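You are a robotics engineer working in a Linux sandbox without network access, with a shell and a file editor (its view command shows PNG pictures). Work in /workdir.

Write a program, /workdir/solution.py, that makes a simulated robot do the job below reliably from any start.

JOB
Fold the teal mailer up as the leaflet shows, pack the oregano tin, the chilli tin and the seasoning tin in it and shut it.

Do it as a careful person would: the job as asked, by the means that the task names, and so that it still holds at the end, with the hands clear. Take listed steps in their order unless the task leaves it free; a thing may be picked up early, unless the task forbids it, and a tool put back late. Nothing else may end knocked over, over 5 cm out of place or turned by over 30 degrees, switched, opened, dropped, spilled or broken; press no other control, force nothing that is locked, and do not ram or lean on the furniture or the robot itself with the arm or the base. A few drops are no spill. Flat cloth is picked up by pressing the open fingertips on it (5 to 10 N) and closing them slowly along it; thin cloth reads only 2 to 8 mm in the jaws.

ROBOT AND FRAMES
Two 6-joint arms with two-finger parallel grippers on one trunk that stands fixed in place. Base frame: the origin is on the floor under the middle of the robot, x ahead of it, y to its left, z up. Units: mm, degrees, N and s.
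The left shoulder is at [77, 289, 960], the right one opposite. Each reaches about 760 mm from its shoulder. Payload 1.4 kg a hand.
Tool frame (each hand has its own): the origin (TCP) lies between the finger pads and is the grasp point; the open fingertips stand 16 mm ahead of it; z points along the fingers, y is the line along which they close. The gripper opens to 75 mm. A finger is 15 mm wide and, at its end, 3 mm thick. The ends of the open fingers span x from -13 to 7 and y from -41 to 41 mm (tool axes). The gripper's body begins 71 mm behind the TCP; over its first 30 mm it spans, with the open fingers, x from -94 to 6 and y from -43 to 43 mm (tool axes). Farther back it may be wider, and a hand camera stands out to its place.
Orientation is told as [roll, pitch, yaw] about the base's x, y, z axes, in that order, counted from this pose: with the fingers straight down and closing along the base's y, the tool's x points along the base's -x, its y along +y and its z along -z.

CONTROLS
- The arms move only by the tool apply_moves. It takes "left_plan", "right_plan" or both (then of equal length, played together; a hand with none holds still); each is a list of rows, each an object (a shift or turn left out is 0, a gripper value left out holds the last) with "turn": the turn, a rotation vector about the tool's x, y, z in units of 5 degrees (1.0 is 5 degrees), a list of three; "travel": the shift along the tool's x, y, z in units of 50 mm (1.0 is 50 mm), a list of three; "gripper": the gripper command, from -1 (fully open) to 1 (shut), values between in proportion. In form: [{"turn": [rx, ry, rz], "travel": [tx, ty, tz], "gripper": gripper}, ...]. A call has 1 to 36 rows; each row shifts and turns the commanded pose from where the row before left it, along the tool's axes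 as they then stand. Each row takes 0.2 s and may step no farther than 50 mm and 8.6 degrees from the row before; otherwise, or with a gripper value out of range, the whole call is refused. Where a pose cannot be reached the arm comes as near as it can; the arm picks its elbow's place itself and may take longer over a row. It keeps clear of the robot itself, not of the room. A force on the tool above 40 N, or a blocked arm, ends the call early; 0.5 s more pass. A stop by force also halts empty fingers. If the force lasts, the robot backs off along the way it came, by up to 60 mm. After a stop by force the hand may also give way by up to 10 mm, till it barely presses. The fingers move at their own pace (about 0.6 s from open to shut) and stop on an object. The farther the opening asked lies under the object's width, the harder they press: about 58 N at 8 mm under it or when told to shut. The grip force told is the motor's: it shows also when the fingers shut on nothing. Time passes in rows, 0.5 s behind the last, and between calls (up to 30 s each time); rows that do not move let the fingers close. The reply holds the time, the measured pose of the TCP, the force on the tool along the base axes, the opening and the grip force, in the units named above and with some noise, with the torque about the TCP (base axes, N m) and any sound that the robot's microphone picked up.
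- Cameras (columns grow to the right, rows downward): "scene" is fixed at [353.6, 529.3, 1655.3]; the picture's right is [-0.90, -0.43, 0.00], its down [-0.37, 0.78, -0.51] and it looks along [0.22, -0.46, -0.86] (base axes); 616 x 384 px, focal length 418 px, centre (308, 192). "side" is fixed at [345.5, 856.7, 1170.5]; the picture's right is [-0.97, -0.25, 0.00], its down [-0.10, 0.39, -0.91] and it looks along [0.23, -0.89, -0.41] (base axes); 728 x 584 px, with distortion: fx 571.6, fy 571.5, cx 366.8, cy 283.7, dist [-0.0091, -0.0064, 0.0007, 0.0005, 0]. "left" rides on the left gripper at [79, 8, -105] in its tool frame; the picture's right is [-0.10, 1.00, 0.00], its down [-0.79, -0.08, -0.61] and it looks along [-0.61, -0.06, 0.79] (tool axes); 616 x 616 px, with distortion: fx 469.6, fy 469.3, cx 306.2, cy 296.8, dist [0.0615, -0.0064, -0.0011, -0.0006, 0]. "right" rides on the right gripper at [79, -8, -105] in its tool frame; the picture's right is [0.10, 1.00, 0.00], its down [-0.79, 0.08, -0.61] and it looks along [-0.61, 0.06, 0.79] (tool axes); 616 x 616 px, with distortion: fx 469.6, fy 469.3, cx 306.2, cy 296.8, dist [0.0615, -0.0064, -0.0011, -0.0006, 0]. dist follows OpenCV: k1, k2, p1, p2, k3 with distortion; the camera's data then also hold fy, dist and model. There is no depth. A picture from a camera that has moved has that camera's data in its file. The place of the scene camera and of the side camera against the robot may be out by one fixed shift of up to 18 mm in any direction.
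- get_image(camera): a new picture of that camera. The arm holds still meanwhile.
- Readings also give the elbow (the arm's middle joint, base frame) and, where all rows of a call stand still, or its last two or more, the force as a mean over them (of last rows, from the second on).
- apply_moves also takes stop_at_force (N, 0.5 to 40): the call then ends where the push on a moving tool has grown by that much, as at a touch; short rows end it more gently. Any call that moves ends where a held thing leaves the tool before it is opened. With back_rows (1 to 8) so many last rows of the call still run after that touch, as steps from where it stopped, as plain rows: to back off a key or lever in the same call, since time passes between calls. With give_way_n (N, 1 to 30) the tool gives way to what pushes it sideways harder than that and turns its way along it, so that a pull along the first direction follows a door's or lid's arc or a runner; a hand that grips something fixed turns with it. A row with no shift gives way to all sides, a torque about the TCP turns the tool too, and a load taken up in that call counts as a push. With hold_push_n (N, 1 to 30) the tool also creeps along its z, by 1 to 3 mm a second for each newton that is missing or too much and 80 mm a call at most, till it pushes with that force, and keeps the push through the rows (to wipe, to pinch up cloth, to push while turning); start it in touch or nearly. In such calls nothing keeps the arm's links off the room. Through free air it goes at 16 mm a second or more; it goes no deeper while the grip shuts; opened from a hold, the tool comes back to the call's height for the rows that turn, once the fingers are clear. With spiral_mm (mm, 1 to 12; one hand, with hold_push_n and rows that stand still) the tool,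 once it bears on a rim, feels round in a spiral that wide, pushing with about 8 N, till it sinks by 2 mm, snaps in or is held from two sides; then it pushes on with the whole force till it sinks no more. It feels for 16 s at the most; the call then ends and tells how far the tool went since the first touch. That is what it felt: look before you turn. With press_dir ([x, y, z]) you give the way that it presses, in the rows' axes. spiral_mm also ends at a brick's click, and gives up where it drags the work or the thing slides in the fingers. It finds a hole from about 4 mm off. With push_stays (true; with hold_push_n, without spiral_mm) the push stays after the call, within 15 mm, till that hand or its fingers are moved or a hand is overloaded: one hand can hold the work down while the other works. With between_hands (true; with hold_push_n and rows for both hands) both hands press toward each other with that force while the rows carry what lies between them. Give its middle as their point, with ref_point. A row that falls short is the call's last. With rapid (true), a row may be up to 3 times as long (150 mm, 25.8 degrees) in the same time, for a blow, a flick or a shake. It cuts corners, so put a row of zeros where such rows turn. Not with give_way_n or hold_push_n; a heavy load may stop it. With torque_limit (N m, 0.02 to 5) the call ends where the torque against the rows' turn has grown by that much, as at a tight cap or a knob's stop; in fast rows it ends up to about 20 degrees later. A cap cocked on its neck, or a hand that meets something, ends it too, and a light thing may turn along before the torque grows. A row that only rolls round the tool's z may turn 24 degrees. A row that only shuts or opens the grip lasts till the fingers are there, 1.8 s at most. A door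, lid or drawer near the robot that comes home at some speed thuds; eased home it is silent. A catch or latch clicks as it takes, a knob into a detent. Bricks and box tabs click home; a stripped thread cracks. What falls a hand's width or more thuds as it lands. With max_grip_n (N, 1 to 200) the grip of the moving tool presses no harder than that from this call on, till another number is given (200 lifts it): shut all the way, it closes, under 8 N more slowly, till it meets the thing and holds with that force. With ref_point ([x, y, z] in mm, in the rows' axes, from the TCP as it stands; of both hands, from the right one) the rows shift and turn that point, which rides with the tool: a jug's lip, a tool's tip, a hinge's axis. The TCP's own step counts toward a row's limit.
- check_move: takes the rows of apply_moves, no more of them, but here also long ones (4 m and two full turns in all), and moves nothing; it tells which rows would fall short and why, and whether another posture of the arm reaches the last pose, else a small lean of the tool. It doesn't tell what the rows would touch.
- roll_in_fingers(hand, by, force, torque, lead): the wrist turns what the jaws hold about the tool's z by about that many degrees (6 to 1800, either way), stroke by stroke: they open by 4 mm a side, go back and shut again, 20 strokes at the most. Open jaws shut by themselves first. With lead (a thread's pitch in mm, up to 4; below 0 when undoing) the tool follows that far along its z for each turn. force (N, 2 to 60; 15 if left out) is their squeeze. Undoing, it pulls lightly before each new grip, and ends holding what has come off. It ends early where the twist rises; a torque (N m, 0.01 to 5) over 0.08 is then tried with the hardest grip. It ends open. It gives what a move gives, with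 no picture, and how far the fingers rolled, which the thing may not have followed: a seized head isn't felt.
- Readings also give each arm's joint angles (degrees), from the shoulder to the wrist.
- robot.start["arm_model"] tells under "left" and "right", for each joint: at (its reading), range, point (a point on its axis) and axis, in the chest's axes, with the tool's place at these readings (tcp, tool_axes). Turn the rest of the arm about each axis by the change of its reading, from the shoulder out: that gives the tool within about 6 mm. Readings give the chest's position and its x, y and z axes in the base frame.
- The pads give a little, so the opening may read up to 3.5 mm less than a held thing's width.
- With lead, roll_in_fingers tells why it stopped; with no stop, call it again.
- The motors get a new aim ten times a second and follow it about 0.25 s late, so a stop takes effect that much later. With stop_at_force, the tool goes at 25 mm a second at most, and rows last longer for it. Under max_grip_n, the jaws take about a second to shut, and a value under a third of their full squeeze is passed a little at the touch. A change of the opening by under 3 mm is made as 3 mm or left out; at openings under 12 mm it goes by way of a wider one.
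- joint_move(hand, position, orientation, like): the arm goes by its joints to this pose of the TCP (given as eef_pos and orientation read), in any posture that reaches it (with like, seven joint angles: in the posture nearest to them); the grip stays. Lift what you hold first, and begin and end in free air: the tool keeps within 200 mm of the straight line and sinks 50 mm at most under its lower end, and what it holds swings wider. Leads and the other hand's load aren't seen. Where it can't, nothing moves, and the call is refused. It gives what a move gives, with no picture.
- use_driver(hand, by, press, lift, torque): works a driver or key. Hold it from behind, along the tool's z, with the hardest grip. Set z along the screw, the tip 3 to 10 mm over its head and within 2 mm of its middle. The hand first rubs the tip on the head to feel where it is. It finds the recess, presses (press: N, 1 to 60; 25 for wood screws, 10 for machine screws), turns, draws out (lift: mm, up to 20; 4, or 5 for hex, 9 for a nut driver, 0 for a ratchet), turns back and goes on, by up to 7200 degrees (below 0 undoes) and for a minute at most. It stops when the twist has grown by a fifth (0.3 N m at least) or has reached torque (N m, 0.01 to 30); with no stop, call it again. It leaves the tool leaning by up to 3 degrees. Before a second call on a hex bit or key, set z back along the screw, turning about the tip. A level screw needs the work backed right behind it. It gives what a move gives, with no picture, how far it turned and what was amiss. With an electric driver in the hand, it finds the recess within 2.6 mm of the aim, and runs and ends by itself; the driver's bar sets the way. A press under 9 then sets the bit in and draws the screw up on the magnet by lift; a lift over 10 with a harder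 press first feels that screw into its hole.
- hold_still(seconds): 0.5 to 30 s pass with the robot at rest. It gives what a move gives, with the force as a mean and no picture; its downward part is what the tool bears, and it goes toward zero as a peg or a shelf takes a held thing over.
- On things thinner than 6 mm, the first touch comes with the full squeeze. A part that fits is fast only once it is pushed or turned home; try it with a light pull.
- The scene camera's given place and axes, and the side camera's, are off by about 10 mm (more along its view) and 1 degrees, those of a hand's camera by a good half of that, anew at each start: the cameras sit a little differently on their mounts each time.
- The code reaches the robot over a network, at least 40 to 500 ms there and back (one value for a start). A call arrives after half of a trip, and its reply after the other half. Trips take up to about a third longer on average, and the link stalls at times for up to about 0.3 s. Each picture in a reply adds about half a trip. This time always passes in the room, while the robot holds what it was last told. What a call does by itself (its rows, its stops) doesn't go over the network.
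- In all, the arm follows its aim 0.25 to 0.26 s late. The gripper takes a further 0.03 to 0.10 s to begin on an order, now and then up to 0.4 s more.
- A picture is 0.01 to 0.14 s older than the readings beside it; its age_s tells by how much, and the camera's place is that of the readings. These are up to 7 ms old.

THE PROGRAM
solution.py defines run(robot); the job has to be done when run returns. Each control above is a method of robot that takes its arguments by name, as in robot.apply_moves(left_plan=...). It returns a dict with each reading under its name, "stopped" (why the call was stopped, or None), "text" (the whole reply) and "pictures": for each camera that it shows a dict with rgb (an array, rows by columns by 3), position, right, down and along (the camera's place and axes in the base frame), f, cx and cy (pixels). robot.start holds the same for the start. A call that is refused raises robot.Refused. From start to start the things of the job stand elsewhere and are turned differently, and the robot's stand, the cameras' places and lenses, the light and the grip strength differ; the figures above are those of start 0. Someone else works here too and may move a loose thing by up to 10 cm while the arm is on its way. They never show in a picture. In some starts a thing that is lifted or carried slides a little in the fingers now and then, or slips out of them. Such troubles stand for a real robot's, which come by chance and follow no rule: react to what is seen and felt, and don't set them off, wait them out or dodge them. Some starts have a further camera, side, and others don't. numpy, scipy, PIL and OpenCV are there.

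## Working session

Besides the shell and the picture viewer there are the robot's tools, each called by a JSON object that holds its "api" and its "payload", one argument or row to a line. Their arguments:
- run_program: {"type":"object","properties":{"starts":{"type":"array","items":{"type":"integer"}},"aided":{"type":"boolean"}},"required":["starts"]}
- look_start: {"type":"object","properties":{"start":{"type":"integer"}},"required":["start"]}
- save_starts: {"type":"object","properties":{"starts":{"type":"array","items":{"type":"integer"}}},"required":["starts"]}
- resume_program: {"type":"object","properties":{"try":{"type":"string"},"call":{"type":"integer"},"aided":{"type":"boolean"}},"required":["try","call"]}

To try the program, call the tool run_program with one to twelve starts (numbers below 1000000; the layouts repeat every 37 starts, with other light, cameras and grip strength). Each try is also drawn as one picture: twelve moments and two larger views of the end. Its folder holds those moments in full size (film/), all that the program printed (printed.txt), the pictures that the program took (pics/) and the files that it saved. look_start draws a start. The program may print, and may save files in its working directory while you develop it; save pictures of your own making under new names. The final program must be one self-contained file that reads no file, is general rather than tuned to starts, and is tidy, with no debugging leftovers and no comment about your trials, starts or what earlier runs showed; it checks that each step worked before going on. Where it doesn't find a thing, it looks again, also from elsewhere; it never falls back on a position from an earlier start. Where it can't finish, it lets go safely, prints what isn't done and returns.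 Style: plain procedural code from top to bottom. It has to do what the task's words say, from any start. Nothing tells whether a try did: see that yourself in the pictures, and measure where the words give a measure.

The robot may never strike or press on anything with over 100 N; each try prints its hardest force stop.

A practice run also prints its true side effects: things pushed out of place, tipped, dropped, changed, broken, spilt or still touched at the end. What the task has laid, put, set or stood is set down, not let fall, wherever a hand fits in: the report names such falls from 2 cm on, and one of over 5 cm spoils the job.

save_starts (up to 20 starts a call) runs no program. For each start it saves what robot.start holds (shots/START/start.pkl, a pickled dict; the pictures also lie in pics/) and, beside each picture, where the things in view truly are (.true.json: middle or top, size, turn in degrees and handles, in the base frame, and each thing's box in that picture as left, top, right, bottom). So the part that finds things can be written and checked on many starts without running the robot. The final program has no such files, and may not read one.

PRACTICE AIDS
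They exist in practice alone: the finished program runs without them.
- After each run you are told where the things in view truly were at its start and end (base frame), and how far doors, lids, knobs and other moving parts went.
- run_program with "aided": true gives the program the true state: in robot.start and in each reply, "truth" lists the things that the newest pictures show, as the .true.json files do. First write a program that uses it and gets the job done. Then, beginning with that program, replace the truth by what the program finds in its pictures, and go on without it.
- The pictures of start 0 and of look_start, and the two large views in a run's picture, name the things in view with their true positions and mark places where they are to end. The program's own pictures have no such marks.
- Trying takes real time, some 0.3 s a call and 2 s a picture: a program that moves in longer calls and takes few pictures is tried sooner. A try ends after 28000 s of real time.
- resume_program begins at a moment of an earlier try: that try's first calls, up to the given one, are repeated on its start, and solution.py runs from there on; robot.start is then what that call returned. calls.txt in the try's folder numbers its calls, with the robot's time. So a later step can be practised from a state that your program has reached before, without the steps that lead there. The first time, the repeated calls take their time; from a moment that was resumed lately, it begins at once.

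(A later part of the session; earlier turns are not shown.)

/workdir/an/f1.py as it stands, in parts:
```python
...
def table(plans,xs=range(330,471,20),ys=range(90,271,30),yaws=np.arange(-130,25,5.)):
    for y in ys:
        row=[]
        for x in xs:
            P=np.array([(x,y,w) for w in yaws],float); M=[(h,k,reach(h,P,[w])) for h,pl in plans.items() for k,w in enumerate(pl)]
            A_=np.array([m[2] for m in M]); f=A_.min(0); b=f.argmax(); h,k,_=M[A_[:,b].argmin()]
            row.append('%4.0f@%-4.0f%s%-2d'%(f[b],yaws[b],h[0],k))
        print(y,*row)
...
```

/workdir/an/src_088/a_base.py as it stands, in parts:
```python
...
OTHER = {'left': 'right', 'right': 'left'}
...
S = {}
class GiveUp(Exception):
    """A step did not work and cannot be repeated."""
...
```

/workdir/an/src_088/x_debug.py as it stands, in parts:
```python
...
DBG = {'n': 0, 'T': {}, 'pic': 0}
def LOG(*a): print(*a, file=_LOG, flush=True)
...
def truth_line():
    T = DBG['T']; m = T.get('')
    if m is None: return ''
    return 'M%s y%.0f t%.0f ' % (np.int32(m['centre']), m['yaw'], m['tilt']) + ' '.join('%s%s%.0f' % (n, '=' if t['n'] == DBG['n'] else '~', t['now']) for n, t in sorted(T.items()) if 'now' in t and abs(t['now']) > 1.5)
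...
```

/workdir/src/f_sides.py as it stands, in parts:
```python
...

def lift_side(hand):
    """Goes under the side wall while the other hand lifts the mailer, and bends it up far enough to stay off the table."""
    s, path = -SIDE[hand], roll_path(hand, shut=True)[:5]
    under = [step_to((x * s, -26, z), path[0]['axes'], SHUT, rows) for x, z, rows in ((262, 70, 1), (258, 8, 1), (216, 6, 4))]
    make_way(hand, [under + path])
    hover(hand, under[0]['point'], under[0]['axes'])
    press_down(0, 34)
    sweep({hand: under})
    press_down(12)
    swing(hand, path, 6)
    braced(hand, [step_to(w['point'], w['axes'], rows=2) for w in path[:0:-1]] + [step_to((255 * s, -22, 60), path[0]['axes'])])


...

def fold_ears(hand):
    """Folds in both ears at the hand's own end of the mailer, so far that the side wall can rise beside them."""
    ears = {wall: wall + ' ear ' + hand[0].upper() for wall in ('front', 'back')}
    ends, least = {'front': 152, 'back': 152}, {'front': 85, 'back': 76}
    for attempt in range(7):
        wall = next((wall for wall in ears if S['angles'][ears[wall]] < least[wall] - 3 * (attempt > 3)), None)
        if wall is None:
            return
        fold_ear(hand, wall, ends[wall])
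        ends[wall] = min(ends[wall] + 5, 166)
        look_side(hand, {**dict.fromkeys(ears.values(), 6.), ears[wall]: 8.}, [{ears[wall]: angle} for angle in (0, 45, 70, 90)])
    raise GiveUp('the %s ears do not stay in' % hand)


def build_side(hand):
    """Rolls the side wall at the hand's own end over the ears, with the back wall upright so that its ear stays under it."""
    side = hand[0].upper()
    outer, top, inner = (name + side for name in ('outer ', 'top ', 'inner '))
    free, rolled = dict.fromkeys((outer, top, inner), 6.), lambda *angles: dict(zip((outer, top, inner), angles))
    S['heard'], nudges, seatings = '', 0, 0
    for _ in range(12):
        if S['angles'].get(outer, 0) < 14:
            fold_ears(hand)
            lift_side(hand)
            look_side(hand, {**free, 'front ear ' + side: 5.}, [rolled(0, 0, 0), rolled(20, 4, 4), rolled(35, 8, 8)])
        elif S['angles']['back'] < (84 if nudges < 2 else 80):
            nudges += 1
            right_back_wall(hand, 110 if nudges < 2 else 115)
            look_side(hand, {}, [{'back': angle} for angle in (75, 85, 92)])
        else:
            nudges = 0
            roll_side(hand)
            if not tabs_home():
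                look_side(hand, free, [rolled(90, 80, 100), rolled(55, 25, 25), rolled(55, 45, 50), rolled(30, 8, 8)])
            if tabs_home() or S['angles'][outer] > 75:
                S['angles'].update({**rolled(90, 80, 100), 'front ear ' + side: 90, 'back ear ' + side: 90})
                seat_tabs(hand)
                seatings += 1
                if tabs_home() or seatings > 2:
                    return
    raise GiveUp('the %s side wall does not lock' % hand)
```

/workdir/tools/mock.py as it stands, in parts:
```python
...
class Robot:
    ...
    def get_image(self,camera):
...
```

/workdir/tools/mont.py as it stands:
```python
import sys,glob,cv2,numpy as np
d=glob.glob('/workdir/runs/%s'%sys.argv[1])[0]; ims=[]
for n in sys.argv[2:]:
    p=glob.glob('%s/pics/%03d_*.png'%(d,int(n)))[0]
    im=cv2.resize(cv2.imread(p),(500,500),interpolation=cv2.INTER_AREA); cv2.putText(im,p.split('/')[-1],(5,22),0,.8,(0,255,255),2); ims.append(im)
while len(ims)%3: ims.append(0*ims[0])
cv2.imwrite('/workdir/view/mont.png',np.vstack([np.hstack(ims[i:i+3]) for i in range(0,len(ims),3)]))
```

View /workdir/view/ends.png

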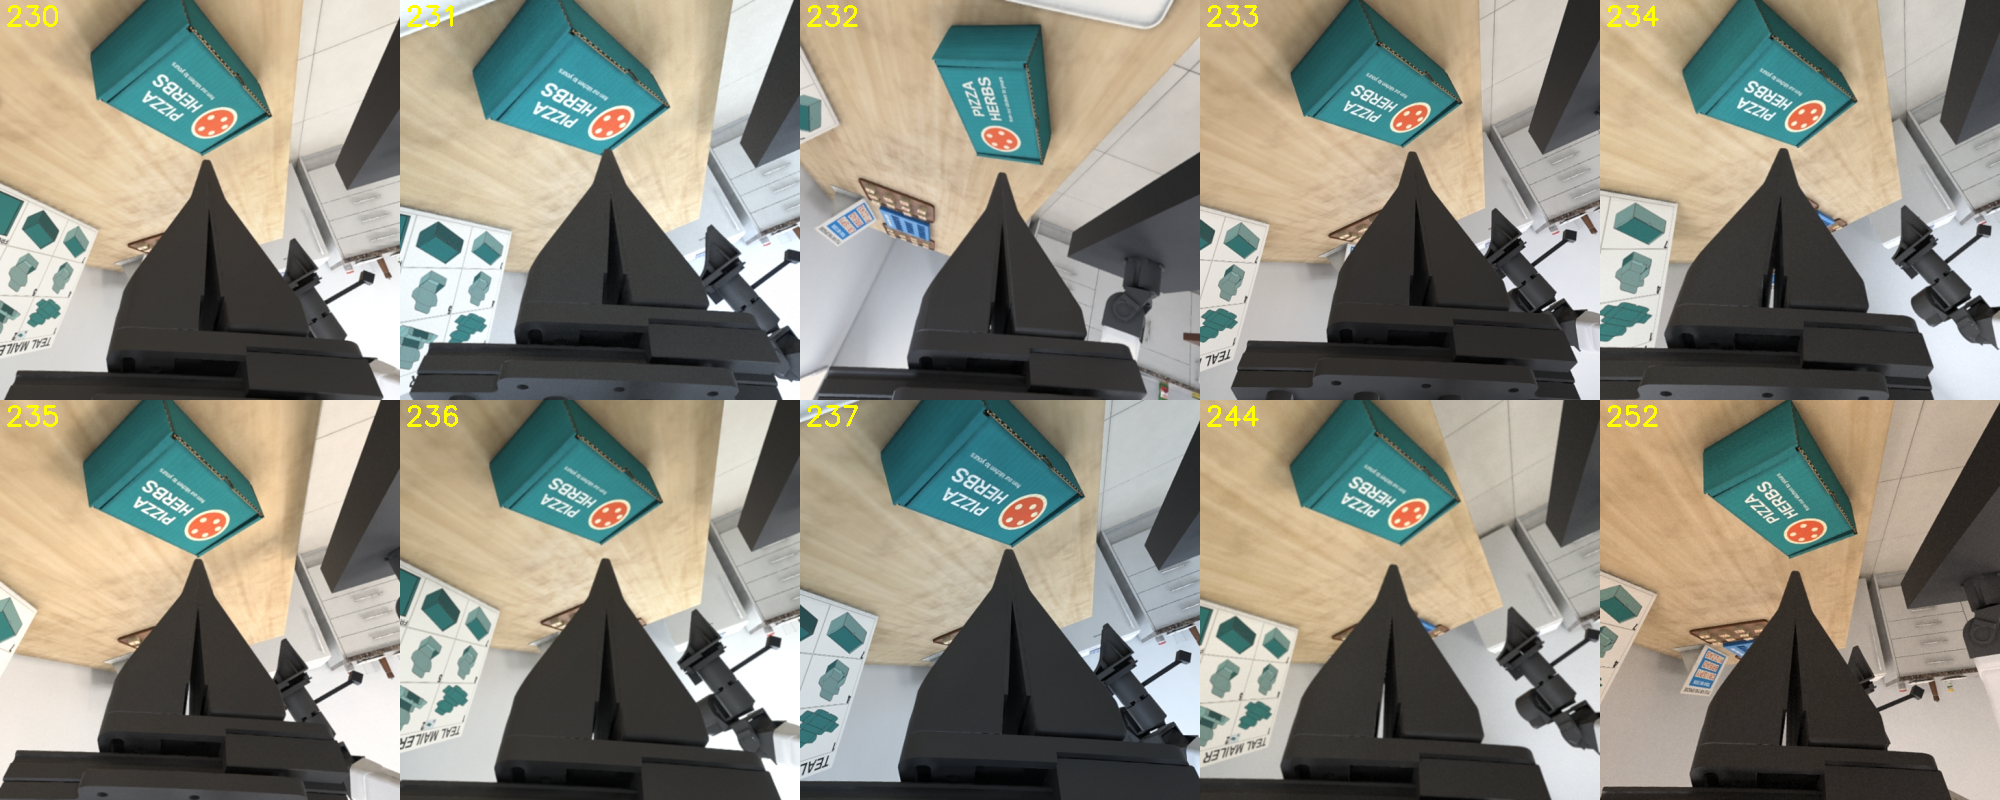

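View /workdir/runs/088_start232/film.png

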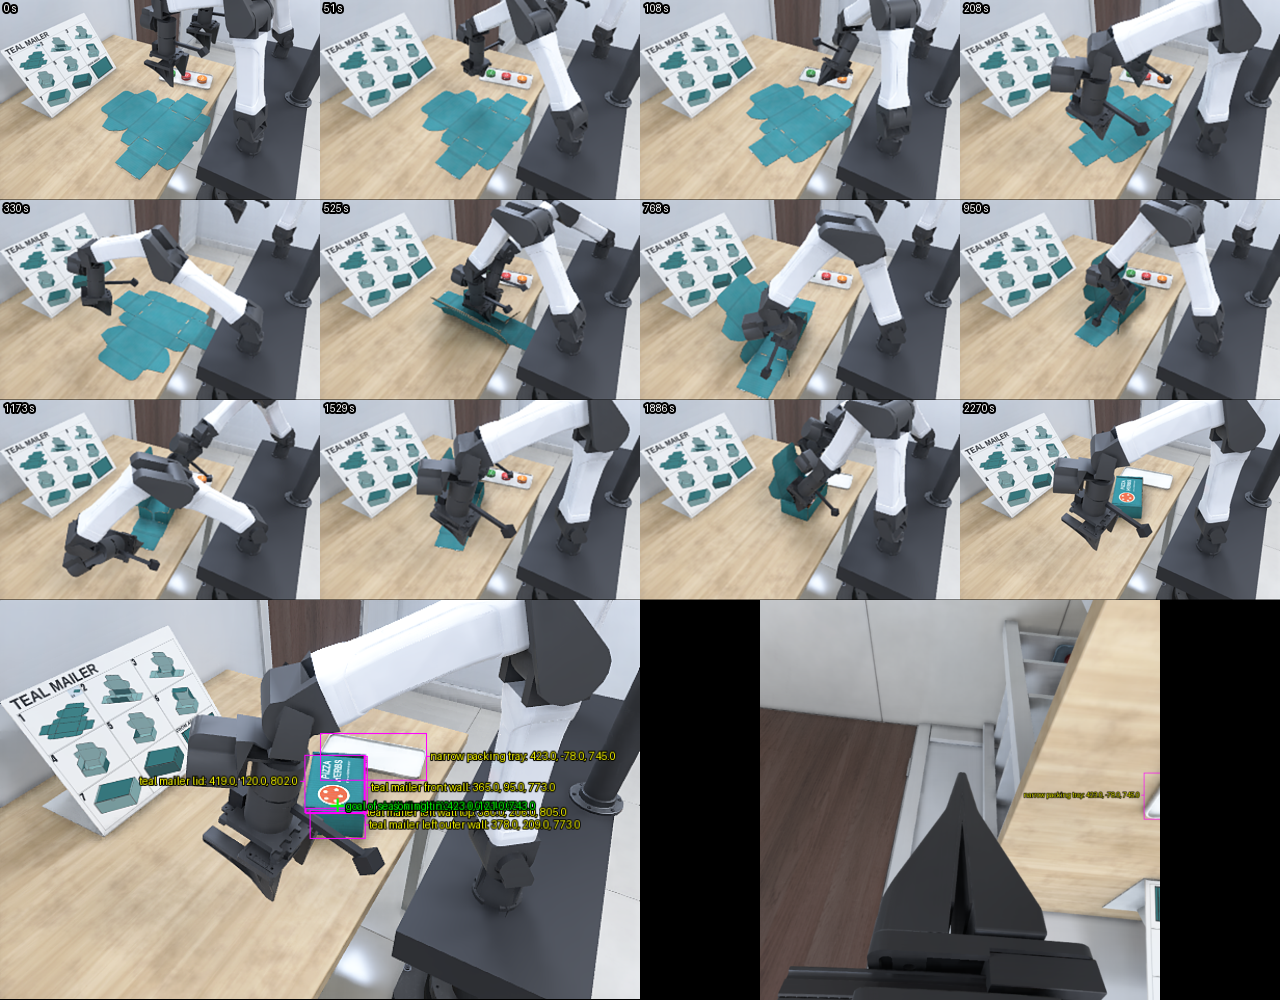

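```bash
cd /workdir; python3 tools/mont.py 088_start232 476 491 493 658 668 686; grep -n "" runs/088_start232/calls.txt | sed -n 425,470p | cut -d: -f2 | tr '\n' ';'; grep -n -A42 "^def swing" src/*.py | cut -d- -f3-
```

```text
425 1103.2 s get_image;426 1108.8 s apply_moves;427 1111.2 s apply_moves;428 1113.5 s apply_moves;429 1115.8 s apply_moves;430 1116.9 s apply_moves;431 1118.1 s apply_moves;432 1119.2 s apply_moves;433 1120.3 s apply_moves;434 1121.5 s apply_moves;435 1124.5 s apply_moves;436 1127.9 s apply_moves;437 1128.1 s get_image;438 1133.1 s apply_moves;439 1133.3 s get_image;440 1141.0 s apply_moves;441 1143.5 s apply_moves;442 1145.8 s apply_moves;443 1148.2 s apply_moves;444 1149.3 s apply_moves;445 1150.4 s apply_moves;446 1151.6 s apply_moves;447 1152.7 s apply_moves;448 1153.9 s apply_moves;449 1156.8 s apply_moves;450 1160.1 s apply_moves;451 1160.3 s get_image;452 1165.3 s apply_moves;453 1165.5 s get_image;454 1173.1 s apply_moves;455 1175.7 s apply_moves;456 1178.2 s apply_moves;457 1180.5 s apply_moves;458 1181.7 s apply_moves;459 1182.8 s apply_moves;460 1184.0 s apply_moves;461 1185.1 s apply_moves;462 1186.3 s apply_moves;463 1189.2 s apply_moves;464 1192.7 s apply_moves;465 1192.9 s get_image;466 1197.8 s apply_moves;467 1198.1 s get_image;468 1205.6 s apply_moves;469 1208.1 s apply_moves;470 1210.5 s apply_moves;src/e_fold.py:84:def swing(hand, path, most, shift=0 * Z):
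    """Pushes a flap through waypoints, correcting force and aim by how the fingertip keeps up; gives the aim's last shift."""
    extra = 0.
    for w in path:
        expected, normal = np.linalg.norm(w['force']), unit(w['force'])
        force = np.clip(expected + extra, 0, most)
        braced(hand, [{**w, 'point': w['point'] + shift, 'force': force * normal}])
        miss = w['point'] + given(w['point']) - tip_now(hand, w['at'], force * normal)[0]
        extra = force - expected + np.clip(.18 * miss @ normal, -.9, .9)
        shift = np.clip(shift + np.clip(.5 * (miss - miss @ normal * normal), -2.5, 2.5), -9, 9)
        LOG('   aim', w['point'], 'f %.1f lag %.1f' % (force, miss @ normal), miss)
    return shift


def wall_path(name, x, angles, load=1.):
    """The way of a fingertip on the outer face of the front or back wall; it is slow where the lid comes to lie on the other arm."""
    sign, reach = (1, 110) if name == 'back' else (-1, 106)
    return [step_to(np.maximum(on(name, {name: angle}, x, sign * reach, -2), (-999, -999, 4)),
                    tool_axes(lean(-sign * Y, np.interp(angle, (50, 80, 110, 135, 155), (52, 42, 50, 50, 33))), -X),
                    rows=6 if name == 'back' and 100 < angle < 135 else 2,
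                    force=load * (2.3 + angle / 21 + .4 * max(angle - 132, 0)) * inward(name, {name: angle})) for angle in angles]


def overfold(hand, name, x, start, end=155, most=24):
    """Folds the front or back wall far over and holds it there, so that it springs back to upright.

    A stop lifts the hand that holds the mailer and ends the fold; tells whether there was none.
    """
    if name == 'back' or start > 25:
        braced(hand, wall_path(name, x, [start - 20], 0))
    path = wall_path(name, x, np.r_[np.arange(start, 128, 11), np.linspace(133, end, 6)])
    swing(hand, (w for w in path if not S['reply']['stopped']), most)
    held = not S['reply']['stopped']
    if held:
        call('hold_still', seconds=12)
    way = wall_path(name, x, np.linspace(end, 70, 6) if held else [70], 0)
    return braced(hand, way + [step_to(way[-1]['point'] * (1, 2.1, .8), way[-1]['axes'])]) and held


def tip_back(hand):
    """Tips the mailer onto its back edge by pressing on the standing lid, until the other hand sees its front in the air."""
    axes, start = TIPPING, dict(S['angles'])
    point = lambda swung: on('tuck', {**start, 'floor': swung}, -35, 268, 5)
```

View /workdir/view/mont.png

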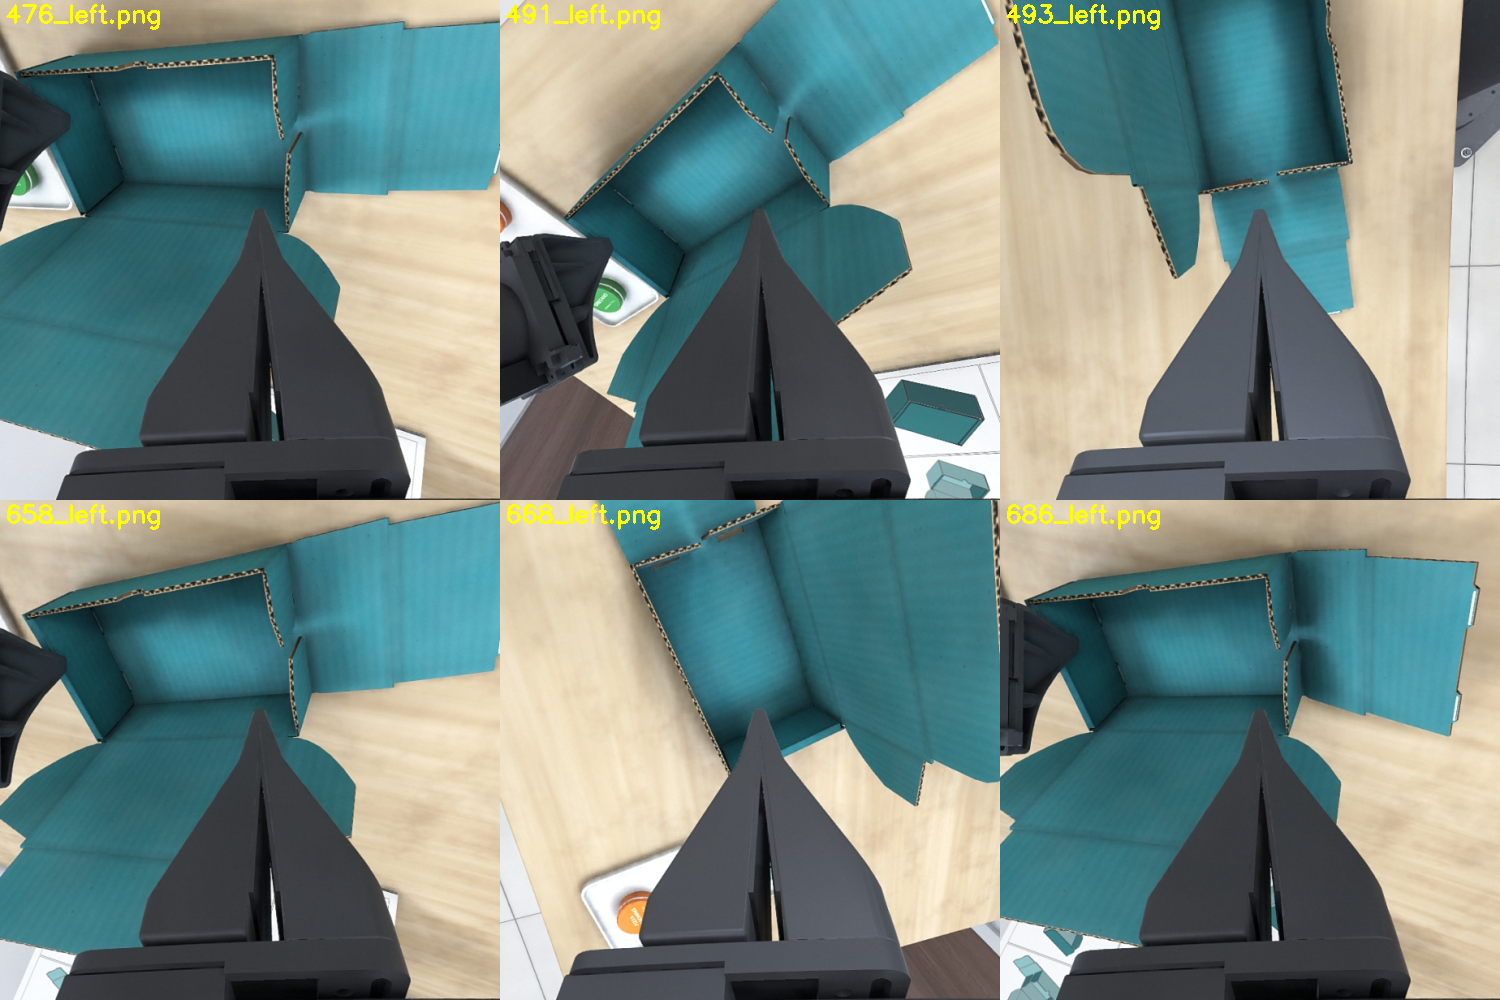

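```bash
cd /workdir; for f in runs/0{64,65,66,67,68,69,70,71,72,76,77,84}_*/log.txt; do [ -f $f ] && echo "$(grep -c 'make_way right.*lift_side' $f) $(grep -c 'make_way left.*lift_side' $f)"; done | sort | uniq -c; grep -c 'make_way left.*lift_side' runs/0[678]*/log.txt | grep -v ':[01]$'
python3 - <<'EOF'
p='src/f_sides.py'; s=open(p).read()
s=s.replace('''def lift_side(hand):
    """Goes under the side wall while the other hand lifts the mailer, and bends it up far enough to stay off the table."""''','''def lift_side(hand, height):
    """Goes under the side wall while the other hand lifts the mailer, and bends it up far enough to stay off the table."""''')
s=s.replace("    press_down(0, 34)\n","    press_down(0, height)\n")
s=s.replace("S['heard'], nudges, seatings = '', 0, 0","S['heard'], lifts, nudges, seatings = '', 0, 0, 0")
s=s.replace('''            fold_ears(hand)
            lift_side(hand)
''','''            if lifts > 3:
                raise GiveUp('the %s side wall does not come off the table' % hand)
            fold_ears(hand)
            lift_side(hand, 34 + 13 * min(lifts, 2))
            lifts += 1
''')
open(p,'w').write(s)
EOF
cat > exp/eF.py <<'EOF'

_press_down = press_down
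def press_down(force, lift=0.):
    if __import__('inspect').stack()[1].function == 'lift_side' and force:
        S['robot'].get_image(camera=OTHER[S['holder'][0]]); S['robot'].get_image(camera='scene')
        LOG('UNDER', DBG['n'], {n: (t.get('centre'), t.get('now')) for n, t in DBG['T'].items() if n in ('', 'inL', 'outL', 'inR', 'outR')}, truth_line())
    _press_down(force, lift)
STEPS = STEPS[:6]
EOF
tools/mk.sh exp/eF.py
```

```text
      8 0 0
      3 1 0
     84 1 1
```

{"api": "run_program", "payload": {
  "starts": [232,215],
  "aided": true
}}

```text
start 232: the program ran to its end; ended at 1202 s after 475 calls; force stops 0; side effects: gift right side is still touched; gift right inner is still touched; picture: runs/089_start232/film.png
truly, at the start (base frame, mm): teal mailer middle [346.0, 259.0, 741.0], turned -97.0 degrees; oregano tin middle [500.0, -63.0, 753.0], turned 108.0 degrees; teal mailer inside top [350.0, 259.0, 743.0], turned -97.0 degrees; chilli tin middle [423.0, -78.0, 753.0], turned 91.0 degrees; seasoning tin middle [346.0, -92.0, 753.0], turned 105.0 degrees; teal mailer right outer wall middle [330.0, 130.0, 741.0], turned to -0.0 degrees (shut 90.0, open 0.0); narrow packing tray middle [423.0, -78.0, 745.0], turned 101.0 degrees; teal mailer front wall middle [257.0, 270.0, 741.0], turned to -0.0 degrees (shut 90.0, open 0.0); teal mailer back wall middle [436.0, 248.0, 741.0], turned to -0.0 degrees (shut 90.0, open 0.0); teal mailer right front ear middle [243.0, 150.0, 741.0], turned to -0.0 degrees (shut 90.0, open 0.0); teal mailer right wall top middle [326.0, 95.0, 741.0], turned to 0.0 degrees (shut 90.0, open 0.0); teal mailer right back ear middle [420.0, 128.0, 741.0], turned to 0.0 degrees (shut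 90.0, open 0.0); teal mailer right inner wall middle [322.0, 61.0, 741.0], turned to 0.0 degrees (shut 90.0, open 0.0); teal mailer left outer wall middle [362.0, 388.0, 741.0], turned to -0.0 degrees (shut 90.0, open 0.0); teal mailer lid middle [525.0, 237.0, 741.0], turned to -0.0 degrees (shut 90.0, open 0.0); teal mailer right lid wing middle [512.0, 127.0, 741.0], turned to 0.0 degrees (shut 90.0, open 0.0)
truly, at the end (base frame, mm): teal mailer middle [450.0, 173.0, 741.0], turned -74.0 degrees; oregano tin middle [500.0, -63.0, 753.0], turned 108.0 degrees; teal mailer inside top [454.0, 174.0, 743.0], turned -74.0 degrees; chilli tin middle [423.0, -78.0, 753.0], turned 91.0 degrees; seasoning tin middle [346.0, -92.0, 753.0], turned 105.0 degrees; teal mailer right wall top middle [476.0, 82.0, 805.0], turned to 82.1 degrees (shut 90.0, open 0.0); teal mailer right front ear middle [444.0, 73.0, 772.0], turned to 89.6 degrees (shut 90.0, open 0.0); teal mailer right inner wall middle [475.0, 85.0, 774.0], turned to 98.2 degrees (shut 90.0, open 0.0); teal mailer right outer wall middle [477.0, 78.0, 773.0], turned to 90.0 degrees (shut 90.0, open 0.0); teal mailer left wall top middle [425.0, 265.0, 805.0], turned to 90.4 degrees (shut 90.0, open 0.0); teal mailer right back ear middle [508.0, 90.0, 772.0], turned to 89.6 degrees (shut 90.0, open 0.0); teal mailer left front ear middle [393.0, 256.0, 772.0], turned to 89.5 degrees (shut 90.0, open 0.0); teal mailer left inner wall middle [426.0, 261.0, 773.0], turned to 89.0 degrees (shut 90.0, open 0.0); teal mailer left outer wall middle [424.0, 268.0, 773.0], turned to 89.6 degrees (shut 90.0, open 0.0); teal mailer left back ear middle [457.0, 273.0, 772.0], turned to 89.5 degrees (shut 90.0, open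 0.0); teal mailer left lid wing middle [484.0, 297.0, 862.0], turned to 0.5 degrees (shut 90.0, open 0.0)
truly, parts that move: teal mailer right outer wall turns from 90 (shut) to 0 (open) degrees: -0 at the start, -0 to 90.4 on the way, 90 at the end; teal mailer front wall turns from 90 (shut) to 0 (open) degrees: -0 at the start, -0 to 147.4 on the way, 89.9 at the end; teal mailer back wall turns from 90 (shut) to 0 (open) degrees: -0 at the start, -0 to 145.9 on the way, 88.6 at the end; teal mailer right front ear turns from 90 (shut) to 0 (open) degrees: -0 at the start, -29.8 to 150.5 on the way, 89.6 at the end; teal mailer right wall top turns from 90 (shut) to 0 (open) degrees: 0 at the start, 0 to 98.9 on the way, 82.1 at the end; teal mailer right back ear turns from 90 (shut) to 0 (open) degrees: 0 at the start, -26.4 to 147.5 on the way, 89.6 at the end; teal mailer right inner wall turns from 90 (shut) to 0 (open) degrees: 0 at the start, 0 to 111.1 on the way, 98.2 at the end; teal mailer left outer wall turns from 90 (shut) to 0 (open) degrees: -0 at the start, -0 to 90.4 on the way, 89.6 at the end
The mailer is folded, packed and shut.
M[450 173 741] y-74 t0 back~89 beL=90 beR=90 feL=90 feR~90 front=90 inL=89 inR=98 lid~-5 outL=90 outR=90 topL=90 topR=82

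start 215: the program ran to its end; ended at 1044 s after 435 calls; force stops 0; side effects: gift right side is still touched; gift right inner is still touched; picture: runs/089_start215/film.png
truly, at the start (base frame, mm): teal mailer middle [459.0, 199.0, 741.0], turned -61.0 degrees; oregano tin middle [338.0, -179.0, 753.0], turned -68.0 degrees; teal mailer inside top [463.0, 201.0, 743.0], turned -61.0 degrees; chilli tin middle [413.0, -159.0, 753.0], turned -85.0 degrees; seasoning tin middle [489.0, -140.0, 753.0], turned -71.0 degrees; teal mailer front wall middle [380.0, 156.0, 741.0], turned to 0.0 degrees (shut 90.0, open 0.0); teal mailer left front ear middle [323.0, 262.0, 741.0], turned to -0.0 degrees (shut 90.0, open 0.0); teal mailer right front ear middle [440.0, 50.0, 741.0], turned to -0.0 degrees (shut 90.0, open 0.0); teal mailer left outer wall middle [396.0, 313.0, 741.0], turned to -0.0 degrees (shut 90.0, open 0.0); teal mailer left wall top middle [379.0, 344.0, 741.0], turned to 0.0 degrees (shut 90.0, open 0.0); teal mailer left inner wall middle [363.0, 374.0, 741.0], turned to 0.0 degrees (shut 90.0, open 0.0); teal mailer right outer wall middle [522.0, 86.0, 741.0], turned to -0.0 degrees (shut 90.0, open 0.0); teal mailer back wall middle [539.0, 243.0, 741.0], turned to -0.0 degrees (shut 90.0, open 0.0); teal mailer right wall top middle [539.0, 55.0, 741.0], turned to 0.0 degrees (shut 90.0, open 0.0); teal mailer left back ear middle [479.0, 349.0, 741.0], turned to 0.0 degrees (shut 90.0, open 0.0); teal mailer right inner wall middle [556.0, 25.0, 741.0], turned to 0.0 degrees (shut 90.0, open 0.0)
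truly, at the end (base frame, mm): teal mailer middle [427.0, 155.0, 741.0], turned -77.0 degrees; oregano tin middle [338.0, -179.0, 753.0], turned -68.0 degrees; teal mailer inside top [431.0, 156.0, 743.0], turned -77.0 degrees; chilli tin middle [413.0, -159.0, 753.0], turned -85.0 degrees; seasoning tin middle [489.0, -140.0, 753.0], turned -71.0 degrees; teal mailer right front ear middle [416.0, 56.0, 772.0], turned to 90.0 degrees (shut 90.0, open 0.0); teal mailer right wall top middle [448.0, 64.0, 805.0], turned to 81.5 degrees (shut 90.0, open 0.0); teal mailer right inner wall middle [448.0, 66.0, 774.0], turned to 98.9 degrees (shut 90.0, open 0.0); teal mailer right outer wall middle [449.0, 60.0, 773.0], turned to 90.4 degrees (shut 90.0, open 0.0); teal mailer left wall top middle [405.0, 248.0, 805.0], turned to 80.7 degrees (shut 90.0, open 0.0); teal mailer right back ear middle [481.0, 71.0, 772.0], turned to 90.0 degrees (shut 90.0, open 0.0); teal mailer left front ear middle [373.0, 241.0, 772.0], turned to 89.5 degrees (shut 90.0, open 0.0); teal mailer left inner wall middle [406.0, 244.0, 775.0], turned to 98.5 degrees (shut 90.0, open 0.0); teal mailer left outer wall middle [404.0, 251.0, 773.0], turned to 89.6 degrees (shut 90.0, open 0.0); teal mailer left lid wing middle [463.0, 277.0, 863.0], turned to -0.6 degrees (shut 90.0, open 0.0); teal mailer left back ear middle [437.0, 256.0, 772.0], turned to 89.5 degrees (shut 90.0, open 0.0)
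truly, parts that move: teal mailer front wall turns from 90 (shut) to 0 (open) degrees: 0 at the start, 0 to 146.3 on the way, 89.9 at the end; teal mailer left front ear turns from 90 (shut) to 0 (open) degrees: -0 at the start, -27.7 to 159 on the way, 89.5 at the end; teal mailer right front ear turns from 90 (shut) to 0 (open) degrees: -0 at the start, -27.7 to 152.3 on the way, 90 at the end; teal mailer left outer wall turns from 90 (shut) to 0 (open) degrees: -0 at the start, -0 to 90.4 on the way, 89.6 at the end; teal mailer left wall top turns from 90 (shut) to 0 (open) degrees: 0 at the start, 0 to 99.3 on the way, 80.7 at the end; teal mailer left inner wall turns from 90 (shut) to 0 (open) degrees: 0 at the start, 0 to 107.5 on the way, 98.5 at the end; teal mailer right outer wall turns from 90 (shut) to 0 (open) degrees: -0 at the start, -0 to 90.4 on the way, 90.4 at the end; teal mailer back wall turns from 90 (shut) to 0 (open) degrees: -0 at the start, -0 to 144.7 on the way, 88.7 at the end
The mailer is folded, packed and shut.
M[427 155 741] y-77 t0 back~89 beL=90 beR=90 feL=90 feR=90 front~90 inL=98 inR=99 lid~-2 outL=90 outR=90 topL=81 topR=82
```

```bash
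cd /workdir; cp an/solution_088.py solution.py; for d in runs/089_*; do echo $d; grep -B2 UNDER $d/log.txt | sed 's/  */ /g' | cut -c1-330; grep FAILED $d/log.txt | cut -c1-150; done
```

```text
runs/089_start215
#259 t664 L[-62. -55.8 69.3] F[ 0. 0. -1.] w2.7 g54 | M[376 267 757] y-75 t14 back=69 beL=-9 beR~84 feL=-13 feR=91 front=76 lid~-15 
#260 t666 R[219.4 -25.8 6.7] F[ 2. -3. 2.] w0.0 g37 | M[376 268 757] y-75 t14 back=69 beL=-9 beR~84 feL=-13 feR=91 front=76 lid~-15 
UNDER 262 {'': ([376.0, 268.0, 757.0], None), 'outL': ([342.0, 394.0, 758.0], 0.0), 'inL': ([324.0, 461.0, 758.0], -0.0), 'outR': ([410.0, 143.0, 756.0], 0.8), 'inR': ([428.0, 76.0, 756.0], -0.0)} M[376 268 757] y-75 t14 back=69 beL=-9 beR~84 feL=-13 feR=91 front=76 lid~-15
--
#395 t978 R[ 98. -21.6 61.2] F[-1. -1. -2.] w8.6 g53 | M[415 164 758] y-74 t2 back=89 beL~90 beR=90 feL~95 feR=90 front=90 inR=99 lid=-2 outR=90 topR=81 
#396 t980 L[-220.5 -24.8 3.9] F[-3. 2. -2.] w0.0 g41 | M[416 162 757] y-74 t2 back=89 beL~90 beR=90 feL~95 feR=90 front=90 inR=99 lid~-2 outR=90 topR=81 
UNDER 398 {'': ([416.0, 162.0, 757.0], None), 'outL': ([381.0, 287.0, 754.0], 1.1), 'inL': ([362.0, 353.0, 753.0], -0.0), 'outR': ([444.0, 68.0, 792.0], 89.7), 'inR': ([442.0, 74.0, 793.0], 99.2)} M[416 162 757] y-74 t2 back=89 beL~90 beR=90 feL~95 feR=90 front=90 inR=99 lid~-2 outR=90 topR=81
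runs/089_start232
#301 t800 L[-65.6 -58.2 69.8] F[ 0. 0. -1.] w2.5 g60 | M[342 330 757] y-74 t14 back=69 beL=-10 beR~88 feL=-15 feR~91 front=76 lid~-18 
#302 t802 R[219. -29.4 3.2] F[ 1. -4. 1.] w0.0 g46 | M[342 330 757] y-74 t14 back=69 beL=-10 beR~88 feL=-15 feR=91 front=75 lid~-18 
UNDER 304 {'': ([342.0, 330.0, 757.0], None), 'outR': ([376.0, 205.0, 756.0], 0.4), 'inR': ([395.0, 139.0, 757.0], -0.0), 'outL': ([307.0, 456.0, 757.0], 0.1), 'inL': ([288.0, 522.0, 758.0], 0.0)} M[342 330 757] y-74 t14 back=69 beL=-10 beR~88 feL=-15 feR=91 front=75 lid~-18
--
#437 t1136 R[ 97.8 -18.9 64.6] F[-2. 2. -2.] w8.8 g60 | M[442 173 758] y-74 t2 back=88 beL~90 beR=90 feL~93 feR=90 front=90 inR=99 lid=-5 outR=90 topR=82 
#438 t1138 L[-219.5 -28.6 3.7] F[ 3. -5. 1.] w0.0 g46 | M[442 172 758] y-74 t2 back=88 beL~90 beR=90 feL~93 feR=90 front=90 inR=99 lid~-5 outR=90 topR=82 
UNDER 440 {'': ([442.0, 172.0, 758.0], None), 'outR': ([469.0, 78.0, 792.0], 89.7), 'inR': ([468.0, 84.0, 793.0], 98.7), 'outL': ([407.0, 297.0, 756.0], 1.2), 'inL': ([389.0, 364.0, 756.0], 0.0)} M[442 172 758] y-74 t2 back=88 beL~90 beR=90 feL~93 feR~90 front=90 inR=99 lid=-5 outR=90 topR=82
```

```bash
cd /workdir; sed -i "s/lift_side(hand, 34 + 13 \* min(lifts, 2))/lift_side(hand, {'right': 34, 'left': 44}[hand] + 8 * min(lifts, 2))/" src/f_sides.py; tools/final.sh; diff an/solution_088.py solution.py; cp solution.py an/solution_090.py; cp -r src an/src_090
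```

```text
1605c1605
< def lift_side(hand):
---
> def lift_side(hand, height):
1611c1611
<     press_down(0, 34)
---
>     press_down(0, height)
1712c1712
<     S['heard'], nudges, seatings = '', 0, 0
---
>     S['heard'], lifts, nudges, seatings = '', 0, 0, 0
1714a1715,1716
>             if lifts > 3:
>                 raise GiveUp('the %s side wall does not come off the table' % hand)
1716c1718,1719
<             lift_side(hand)
---
>             lift_side(hand, {'right': 34, 'left': 44}[hand] + 8 * min(lifts, 2))
>             lifts += 1
```

{"api": "run_program", "payload": {
  "starts": [238,239,240,241,242,243,245,246,247,269]
}}

```text
start 238: the program ran to its end; ended at 1599 s after 644 calls; force stops 0; side effects: none; picture: runs/090_start238/film.png
truly, at the start (base frame, mm): teal mailer middle [404.0, 169.0, 741.0], turned -121.0 degrees; oregano tin middle [505.0, -140.0, 753.0], turned -94.0 degrees; teal mailer inside top [407.0, 167.0, 743.0], turned -121.0 degrees; chilli tin middle [581.0, -156.0, 753.0], turned -111.0 degrees; seasoning tin middle [658.0, -171.0, 753.0], turned -97.0 degrees; teal mailer right front ear middle [264.0, 112.0, 741.0], turned to -0.0 degrees (shut 90.0, open 0.0); teal mailer right outer wall middle [336.0, 58.0, 741.0], turned to -0.0 degrees (shut 90.0, open 0.0); teal mailer right wall top middle [318.0, 28.0, 741.0], turned to 0.0 degrees (shut 90.0, open 0.0); teal mailer front wall middle [326.0, 216.0, 741.0], turned to 0.0 degrees (shut 90.0, open 0.0); teal mailer right inner wall middle [300.0, -1.0, 741.0], turned to 0.0 degrees (shut 90.0, open 0.0); teal mailer right back ear middle [417.0, 20.0, 741.0], turned to 0.0 degrees (shut 90.0, open 0.0); teal mailer back wall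 middle [481.0, 122.0, 741.0], turned to -0.0 degrees (shut 90.0, open 0.0); teal mailer left front ear middle [390.0, 319.0, 741.0], turned to -0.0 degrees (shut 90.0, open 0.0); teal mailer left outer wall middle [471.0, 281.0, 741.0], turned to -0.0 degrees (shut 90.0, open 0.0); teal mailer right lid wing middle [500.0, -18.0, 741.0], turned to 0.0 degrees (shut 90.0, open 0.0); teal mailer lid middle [557.0, 76.0, 741.0], turned to -0.0 degrees (shut 90.0, open 0.0)
truly, at the end (base frame, mm): teal mailer middle [401.0, 63.0, 741.0], turned -67.0 degrees; oregano tin middle [402.0, 111.0, 752.0], turned -92.0 degrees; teal mailer inside top [405.0, 64.0, 743.0], turned -67.0 degrees; chilli tin middle [433.0, 29.0, 752.0], turned -108.0 degrees; seasoning tin middle [386.0, 56.0, 752.0], turned -87.0 degrees; teal mailer left wall top middle [365.0, 151.0, 805.0], turned to 83.3 degrees (shut 90.0, open 0.0); teal mailer left back ear middle [394.0, 163.0, 771.0], turned to 89.5 degrees (shut 90.0, open 0.0); teal mailer left outer wall middle [364.0, 154.0, 773.0], turned to 89.6 degrees (shut 90.0, open 0.0); teal mailer left inner wall middle [366.0, 147.0, 774.0], turned to 96.0 degrees (shut 90.0, open 0.0); teal mailer left lid wing middle [368.0, 144.0, 779.0], turned to 89.1 degrees (shut 90.0, open 0.0); teal mailer left front ear middle [334.0, 138.0, 772.0], turned to 89.5 degrees (shut 90.0, open 0.0); teal mailer right front ear middle [407.0, -38.0, 772.0], turned to 89.5 degrees (shut 90.0, open 0.0); teal mailer right wall top middle [438.0, -25.0, 805.0], turned to 82.8 degrees (shut 90.0, open 0.0); narrow packing tray middle [581.0, -155.0, 745.0], turned -101.0 degrees; teal mailer right outer wall middle [439.0, -28.0, 773.0], turned to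 89.6 degrees (shut 90.0, open 0.0); teal mailer right inner wall middle [436.0, -22.0, 774.0], turned to 96.5 degrees (shut 90.0, open 0.0)
truly, parts that move: teal mailer right front ear turns from 90 (shut) to 0 (open) degrees: -0 at the start, -27.9 to 150.6 on the way, 89.5 at the end; teal mailer right outer wall turns from 90 (shut) to 0 (open) degrees: -0 at the start, -0 to 90.4 on the way, 89.6 at the end; teal mailer right wall top turns from 90 (shut) to 0 (open) degrees: 0 at the start, -0.1 to 98.7 on the way, 82.8 at the end; teal mailer front wall turns from 90 (shut) to 0 (open) degrees: 0 at the start, 0 to 146.8 on the way, 89.2 at the end; teal mailer right inner wall turns from 90 (shut) to 0 (open) degrees: 0 at the start, 0 to 111.8 on the way, 96.5 at the end; teal mailer right back ear turns from 90 (shut) to 0 (open) degrees: 0 at the start, -27.6 to 146.5 on the way, 89.5 at the end; teal mailer back wall turns from 90 (shut) to 0 (open) degrees: -0 at the start, -0 to 146.3 on the way, 91.1 at the end; teal mailer left front ear turns from 90 (shut) to 0 (open) degrees: -0 at the start, -27.9 to 149.4 on the way, 89.5 at the end
The mailer is folded, packed and shut.

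start 239: the program ran to its end; ended at 1708 s after 696 calls; force stops 0; side effects: none; picture: runs/090_start239/film.png
truly, at the start (base frame, mm): teal mailer middle [335.0, 258.0, 741.0], turned -79.0 degrees; oregano tin middle [513.0, -235.0, 753.0], turned -14.0 degrees; teal mailer inside top [339.0, 259.0, 743.0], turned -79.0 degrees; chilli tin middle [541.0, -162.0, 753.0], turned -31.0 degrees; seasoning tin middle [569.0, -89.0, 753.0], turned -17.0 degrees; teal mailer right front ear middle [271.0, 122.0, 741.0], turned to -0.0 degrees (shut 90.0, open 0.0); teal mailer right outer wall middle [360.0, 131.0, 741.0], turned to -0.0 degrees (shut 90.0, open 0.0); teal mailer right wall top middle [367.0, 96.0, 741.0], turned to 0.0 degrees (shut 90.0, open 0.0); teal mailer right inner wall middle [374.0, 63.0, 741.0], turned to 0.0 degrees (shut 90.0, open 0.0); teal mailer front wall middle [247.0, 241.0, 741.0], turned to 0.0 degrees (shut 90.0, open 0.0); teal mailer right back ear middle [446.0, 156.0, 741.0], turned to 0.0 degrees (shut 90.0, open 0.0); teal mailer back wall middle [424.0, 276.0, 741.0], turned to -0.0 degrees (shut 90.0, open 0.0); teal mailer right lid wing middle [533.0, 185.0, 741.0], turned to 0.0 degrees (shut 90.0, open 0.0); teal mailer left front ear middle [224.0, 360.0, 741.0], turned to -0.0 degrees (shut 90.0, open 0.0); teal mailer left outer wall middle [310.0, 386.0, 741.0], turned to -0.0 degrees (shut 90.0, open 0.0); teal mailer lid middle [511.0, 293.0, 741.0], turned to -0.0 degrees (shut 90.0, open 0.0)
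truly, at the end (base frame, mm): teal mailer middle [400.0, 85.0, 741.0], turned -81.0 degrees; oregano tin middle [406.0, 131.0, 752.0], turned -9.0 degrees; teal mailer inside top [404.0, 86.0, 743.0], turned -81.0 degrees; chilli tin middle [423.0, 44.0, 752.0], turned -40.0 degrees; seasoning tin middle [385.0, 76.0, 752.0], turned -98.0 degrees; teal mailer left wall top middle [385.0, 179.0, 805.0], turned to 86.0 degrees (shut 90.0, open 0.0); teal mailer left outer wall middle [384.0, 183.0, 773.0], turned to 89.6 degrees (shut 90.0, open 0.0); teal mailer left front ear middle [352.0, 174.0, 772.0], turned to 89.5 degrees (shut 90.0, open 0.0); teal mailer left inner wall middle [385.0, 176.0, 774.0], turned to 93.4 degrees (shut 90.0, open 0.0); teal mailer left lid wing middle [386.0, 172.0, 779.0], turned to 89.1 degrees (shut 90.0, open 0.0); teal mailer left back ear middle [416.0, 184.0, 771.0], turned to 89.5 degrees (shut 90.0, open 0.0); narrow packing tray middle [541.0, -162.0, 745.0], turned -21.0 degrees; letter p block middle [532.0, 783.0, 753.0], turned -98.0 degrees; teal mailer lid middle [400.0, 85.0, 802.0], turned to 91.2 degrees (shut 90.0, open 0.0); teal mailer right wall top middle [415.0, -9.0, 805.0], turned to 86.5 degrees (shut 90.0, open 0.0); teal mailer right front ear middle [382.0, -14.0, 772.0], turned to 89.5 degrees (shut 90.0, open 0.0)
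truly, parts that move: teal mailer right front ear turns from 90 (shut) to 0 (open) degrees: -0 at the start, -26.5 to 146.5 on the way, 89.5 at the end; teal mailer right outer wall turns from 90 (shut) to 0 (open) degrees: -0 at the start, -0 to 90.4 on the way, 89.6 at the end; teal mailer right wall top turns from 90 (shut) to 0 (open) degrees: 0 at the start, 0 to 96.4 on the way, 86.5 at the end; teal mailer right inner wall turns from 90 (shut) to 0 (open) degrees: 0 at the start, 0 to 110.4 on the way, 92.9 at the end; teal mailer front wall turns from 90 (shut) to 0 (open) degrees: 0 at the start, 0 to 146.6 on the way, 89.3 at the end; teal mailer right back ear turns from 90 (shut) to 0 (open) degrees: 0 at the start, -19.2 to 145.8 on the way, 89.5 at the end; teal mailer back wall turns from 90 (shut) to 0 (open) degrees: -0 at the start, -0 to 143.2 on the way, 91.1 at the end; teal mailer right lid wing turns from 90 (shut) to 0 (open) degrees: 0 at the start, -1.1 to 153.7 on the way, 89.1 at the end
The mailer is folded, packed and shut.

start 240: the program ran to its end; ended at 1644 s after 723 calls; force stops 0; side effects: none; picture: runs/090_start240/film.png
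truly, at the start (base frame, mm): teal mailer middle [355.0, 300.0, 741.0], turned -74.0 degrees; oregano tin middle [537.0, -136.0, 753.0], turned 76.0 degrees; teal mailer inside top [359.0, 301.0, 743.0], turned -74.0 degrees; chilli tin middle [464.0, -108.0, 753.0], turned 59.0 degrees; seasoning tin middle [392.0, -80.0, 753.0], turned 73.0 degrees; teal mailer right outer wall middle [390.0, 175.0, 741.0], turned to -0.0 degrees (shut 90.0, open 0.0); teal mailer back wall middle [442.0, 324.0, 741.0], turned to -0.0 degrees (shut 90.0, open 0.0); teal mailer right back ear middle [474.0, 207.0, 741.0], turned to 0.0 degrees (shut 90.0, open 0.0); teal mailer front wall middle [268.0, 276.0, 741.0], turned to 0.0 degrees (shut 90.0, open 0.0); teal mailer right wall top middle [400.0, 141.0, 741.0], turned to 0.0 degrees (shut 90.0, open 0.0); teal mailer right front ear middle [302.0, 159.0, 741.0], turned to -0.0 degrees (shut 90.0, open 0.0); teal mailer right inner wall middle [409.0, 108.0, 741.0], turned to 0.0 degrees (shut 90.0, open 0.0); teal mailer lid middle [528.0, 348.0, 741.0], turned to -0.0 degrees (shut 90.0, open 0.0); teal mailer right lid wing middle [558.0, 242.0, 741.0], turned to 0.0 degrees (shut 90.0, open 0.0); teal mailer left outer wall middle [320.0, 425.0, 741.0], turned to -0.0 degrees (shut 90.0, open 0.0); teal mailer left back ear middle [408.0, 441.0, 741.0], turned to 0.0 degrees (shut 90.0, open 0.0)
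truly, at the end (base frame, mm): teal mailer middle [413.0, 108.0, 741.0], turned -65.0 degrees; oregano tin middle [404.0, 156.0, 752.0], turned 85.0 degrees; teal mailer inside top [417.0, 109.0, 743.0], turned -65.0 degrees; chilli tin middle [445.0, 71.0, 752.0], turned 64.0 degrees; seasoning tin middle [398.0, 100.0, 752.0], turned 64.0 degrees; teal mailer left wall top middle [373.0, 194.0, 805.0], turned to 81.5 degrees (shut 90.0, open 0.0); teal mailer left back ear middle [402.0, 207.0, 771.0], turned to 89.5 degrees (shut 90.0, open 0.0); teal mailer left outer wall middle [371.0, 197.0, 773.0], turned to 89.6 degrees (shut 90.0, open 0.0); teal mailer left inner wall middle [374.0, 190.0, 775.0], turned to 97.7 degrees (shut 90.0, open 0.0); teal mailer left lid wing middle [377.0, 186.0, 779.0], turned to 90.6 degrees (shut 90.0, open 0.0); teal mailer left front ear middle [343.0, 179.0, 772.0], turned to 89.5 degrees (shut 90.0, open 0.0); narrow packing tray middle [464.0, -114.0, 745.0], turned 72.0 degrees; teal mailer lid middle [414.0, 108.0, 802.0], turned to 91.2 degrees (shut 90.0, open 0.0); teal mailer back wall middle [466.0, 133.0, 773.0], turned to 91.1 degrees (shut 90.0, open 0.0); teal mailer tuck flap middle [363.0, 83.0, 772.0], turned to 88.4 degrees (shut 90.0, open 0.0); teal mailer front wall middle [360.0, 82.0, 773.0], turned to 89.3 degrees (shut 90.0, open 0.0)
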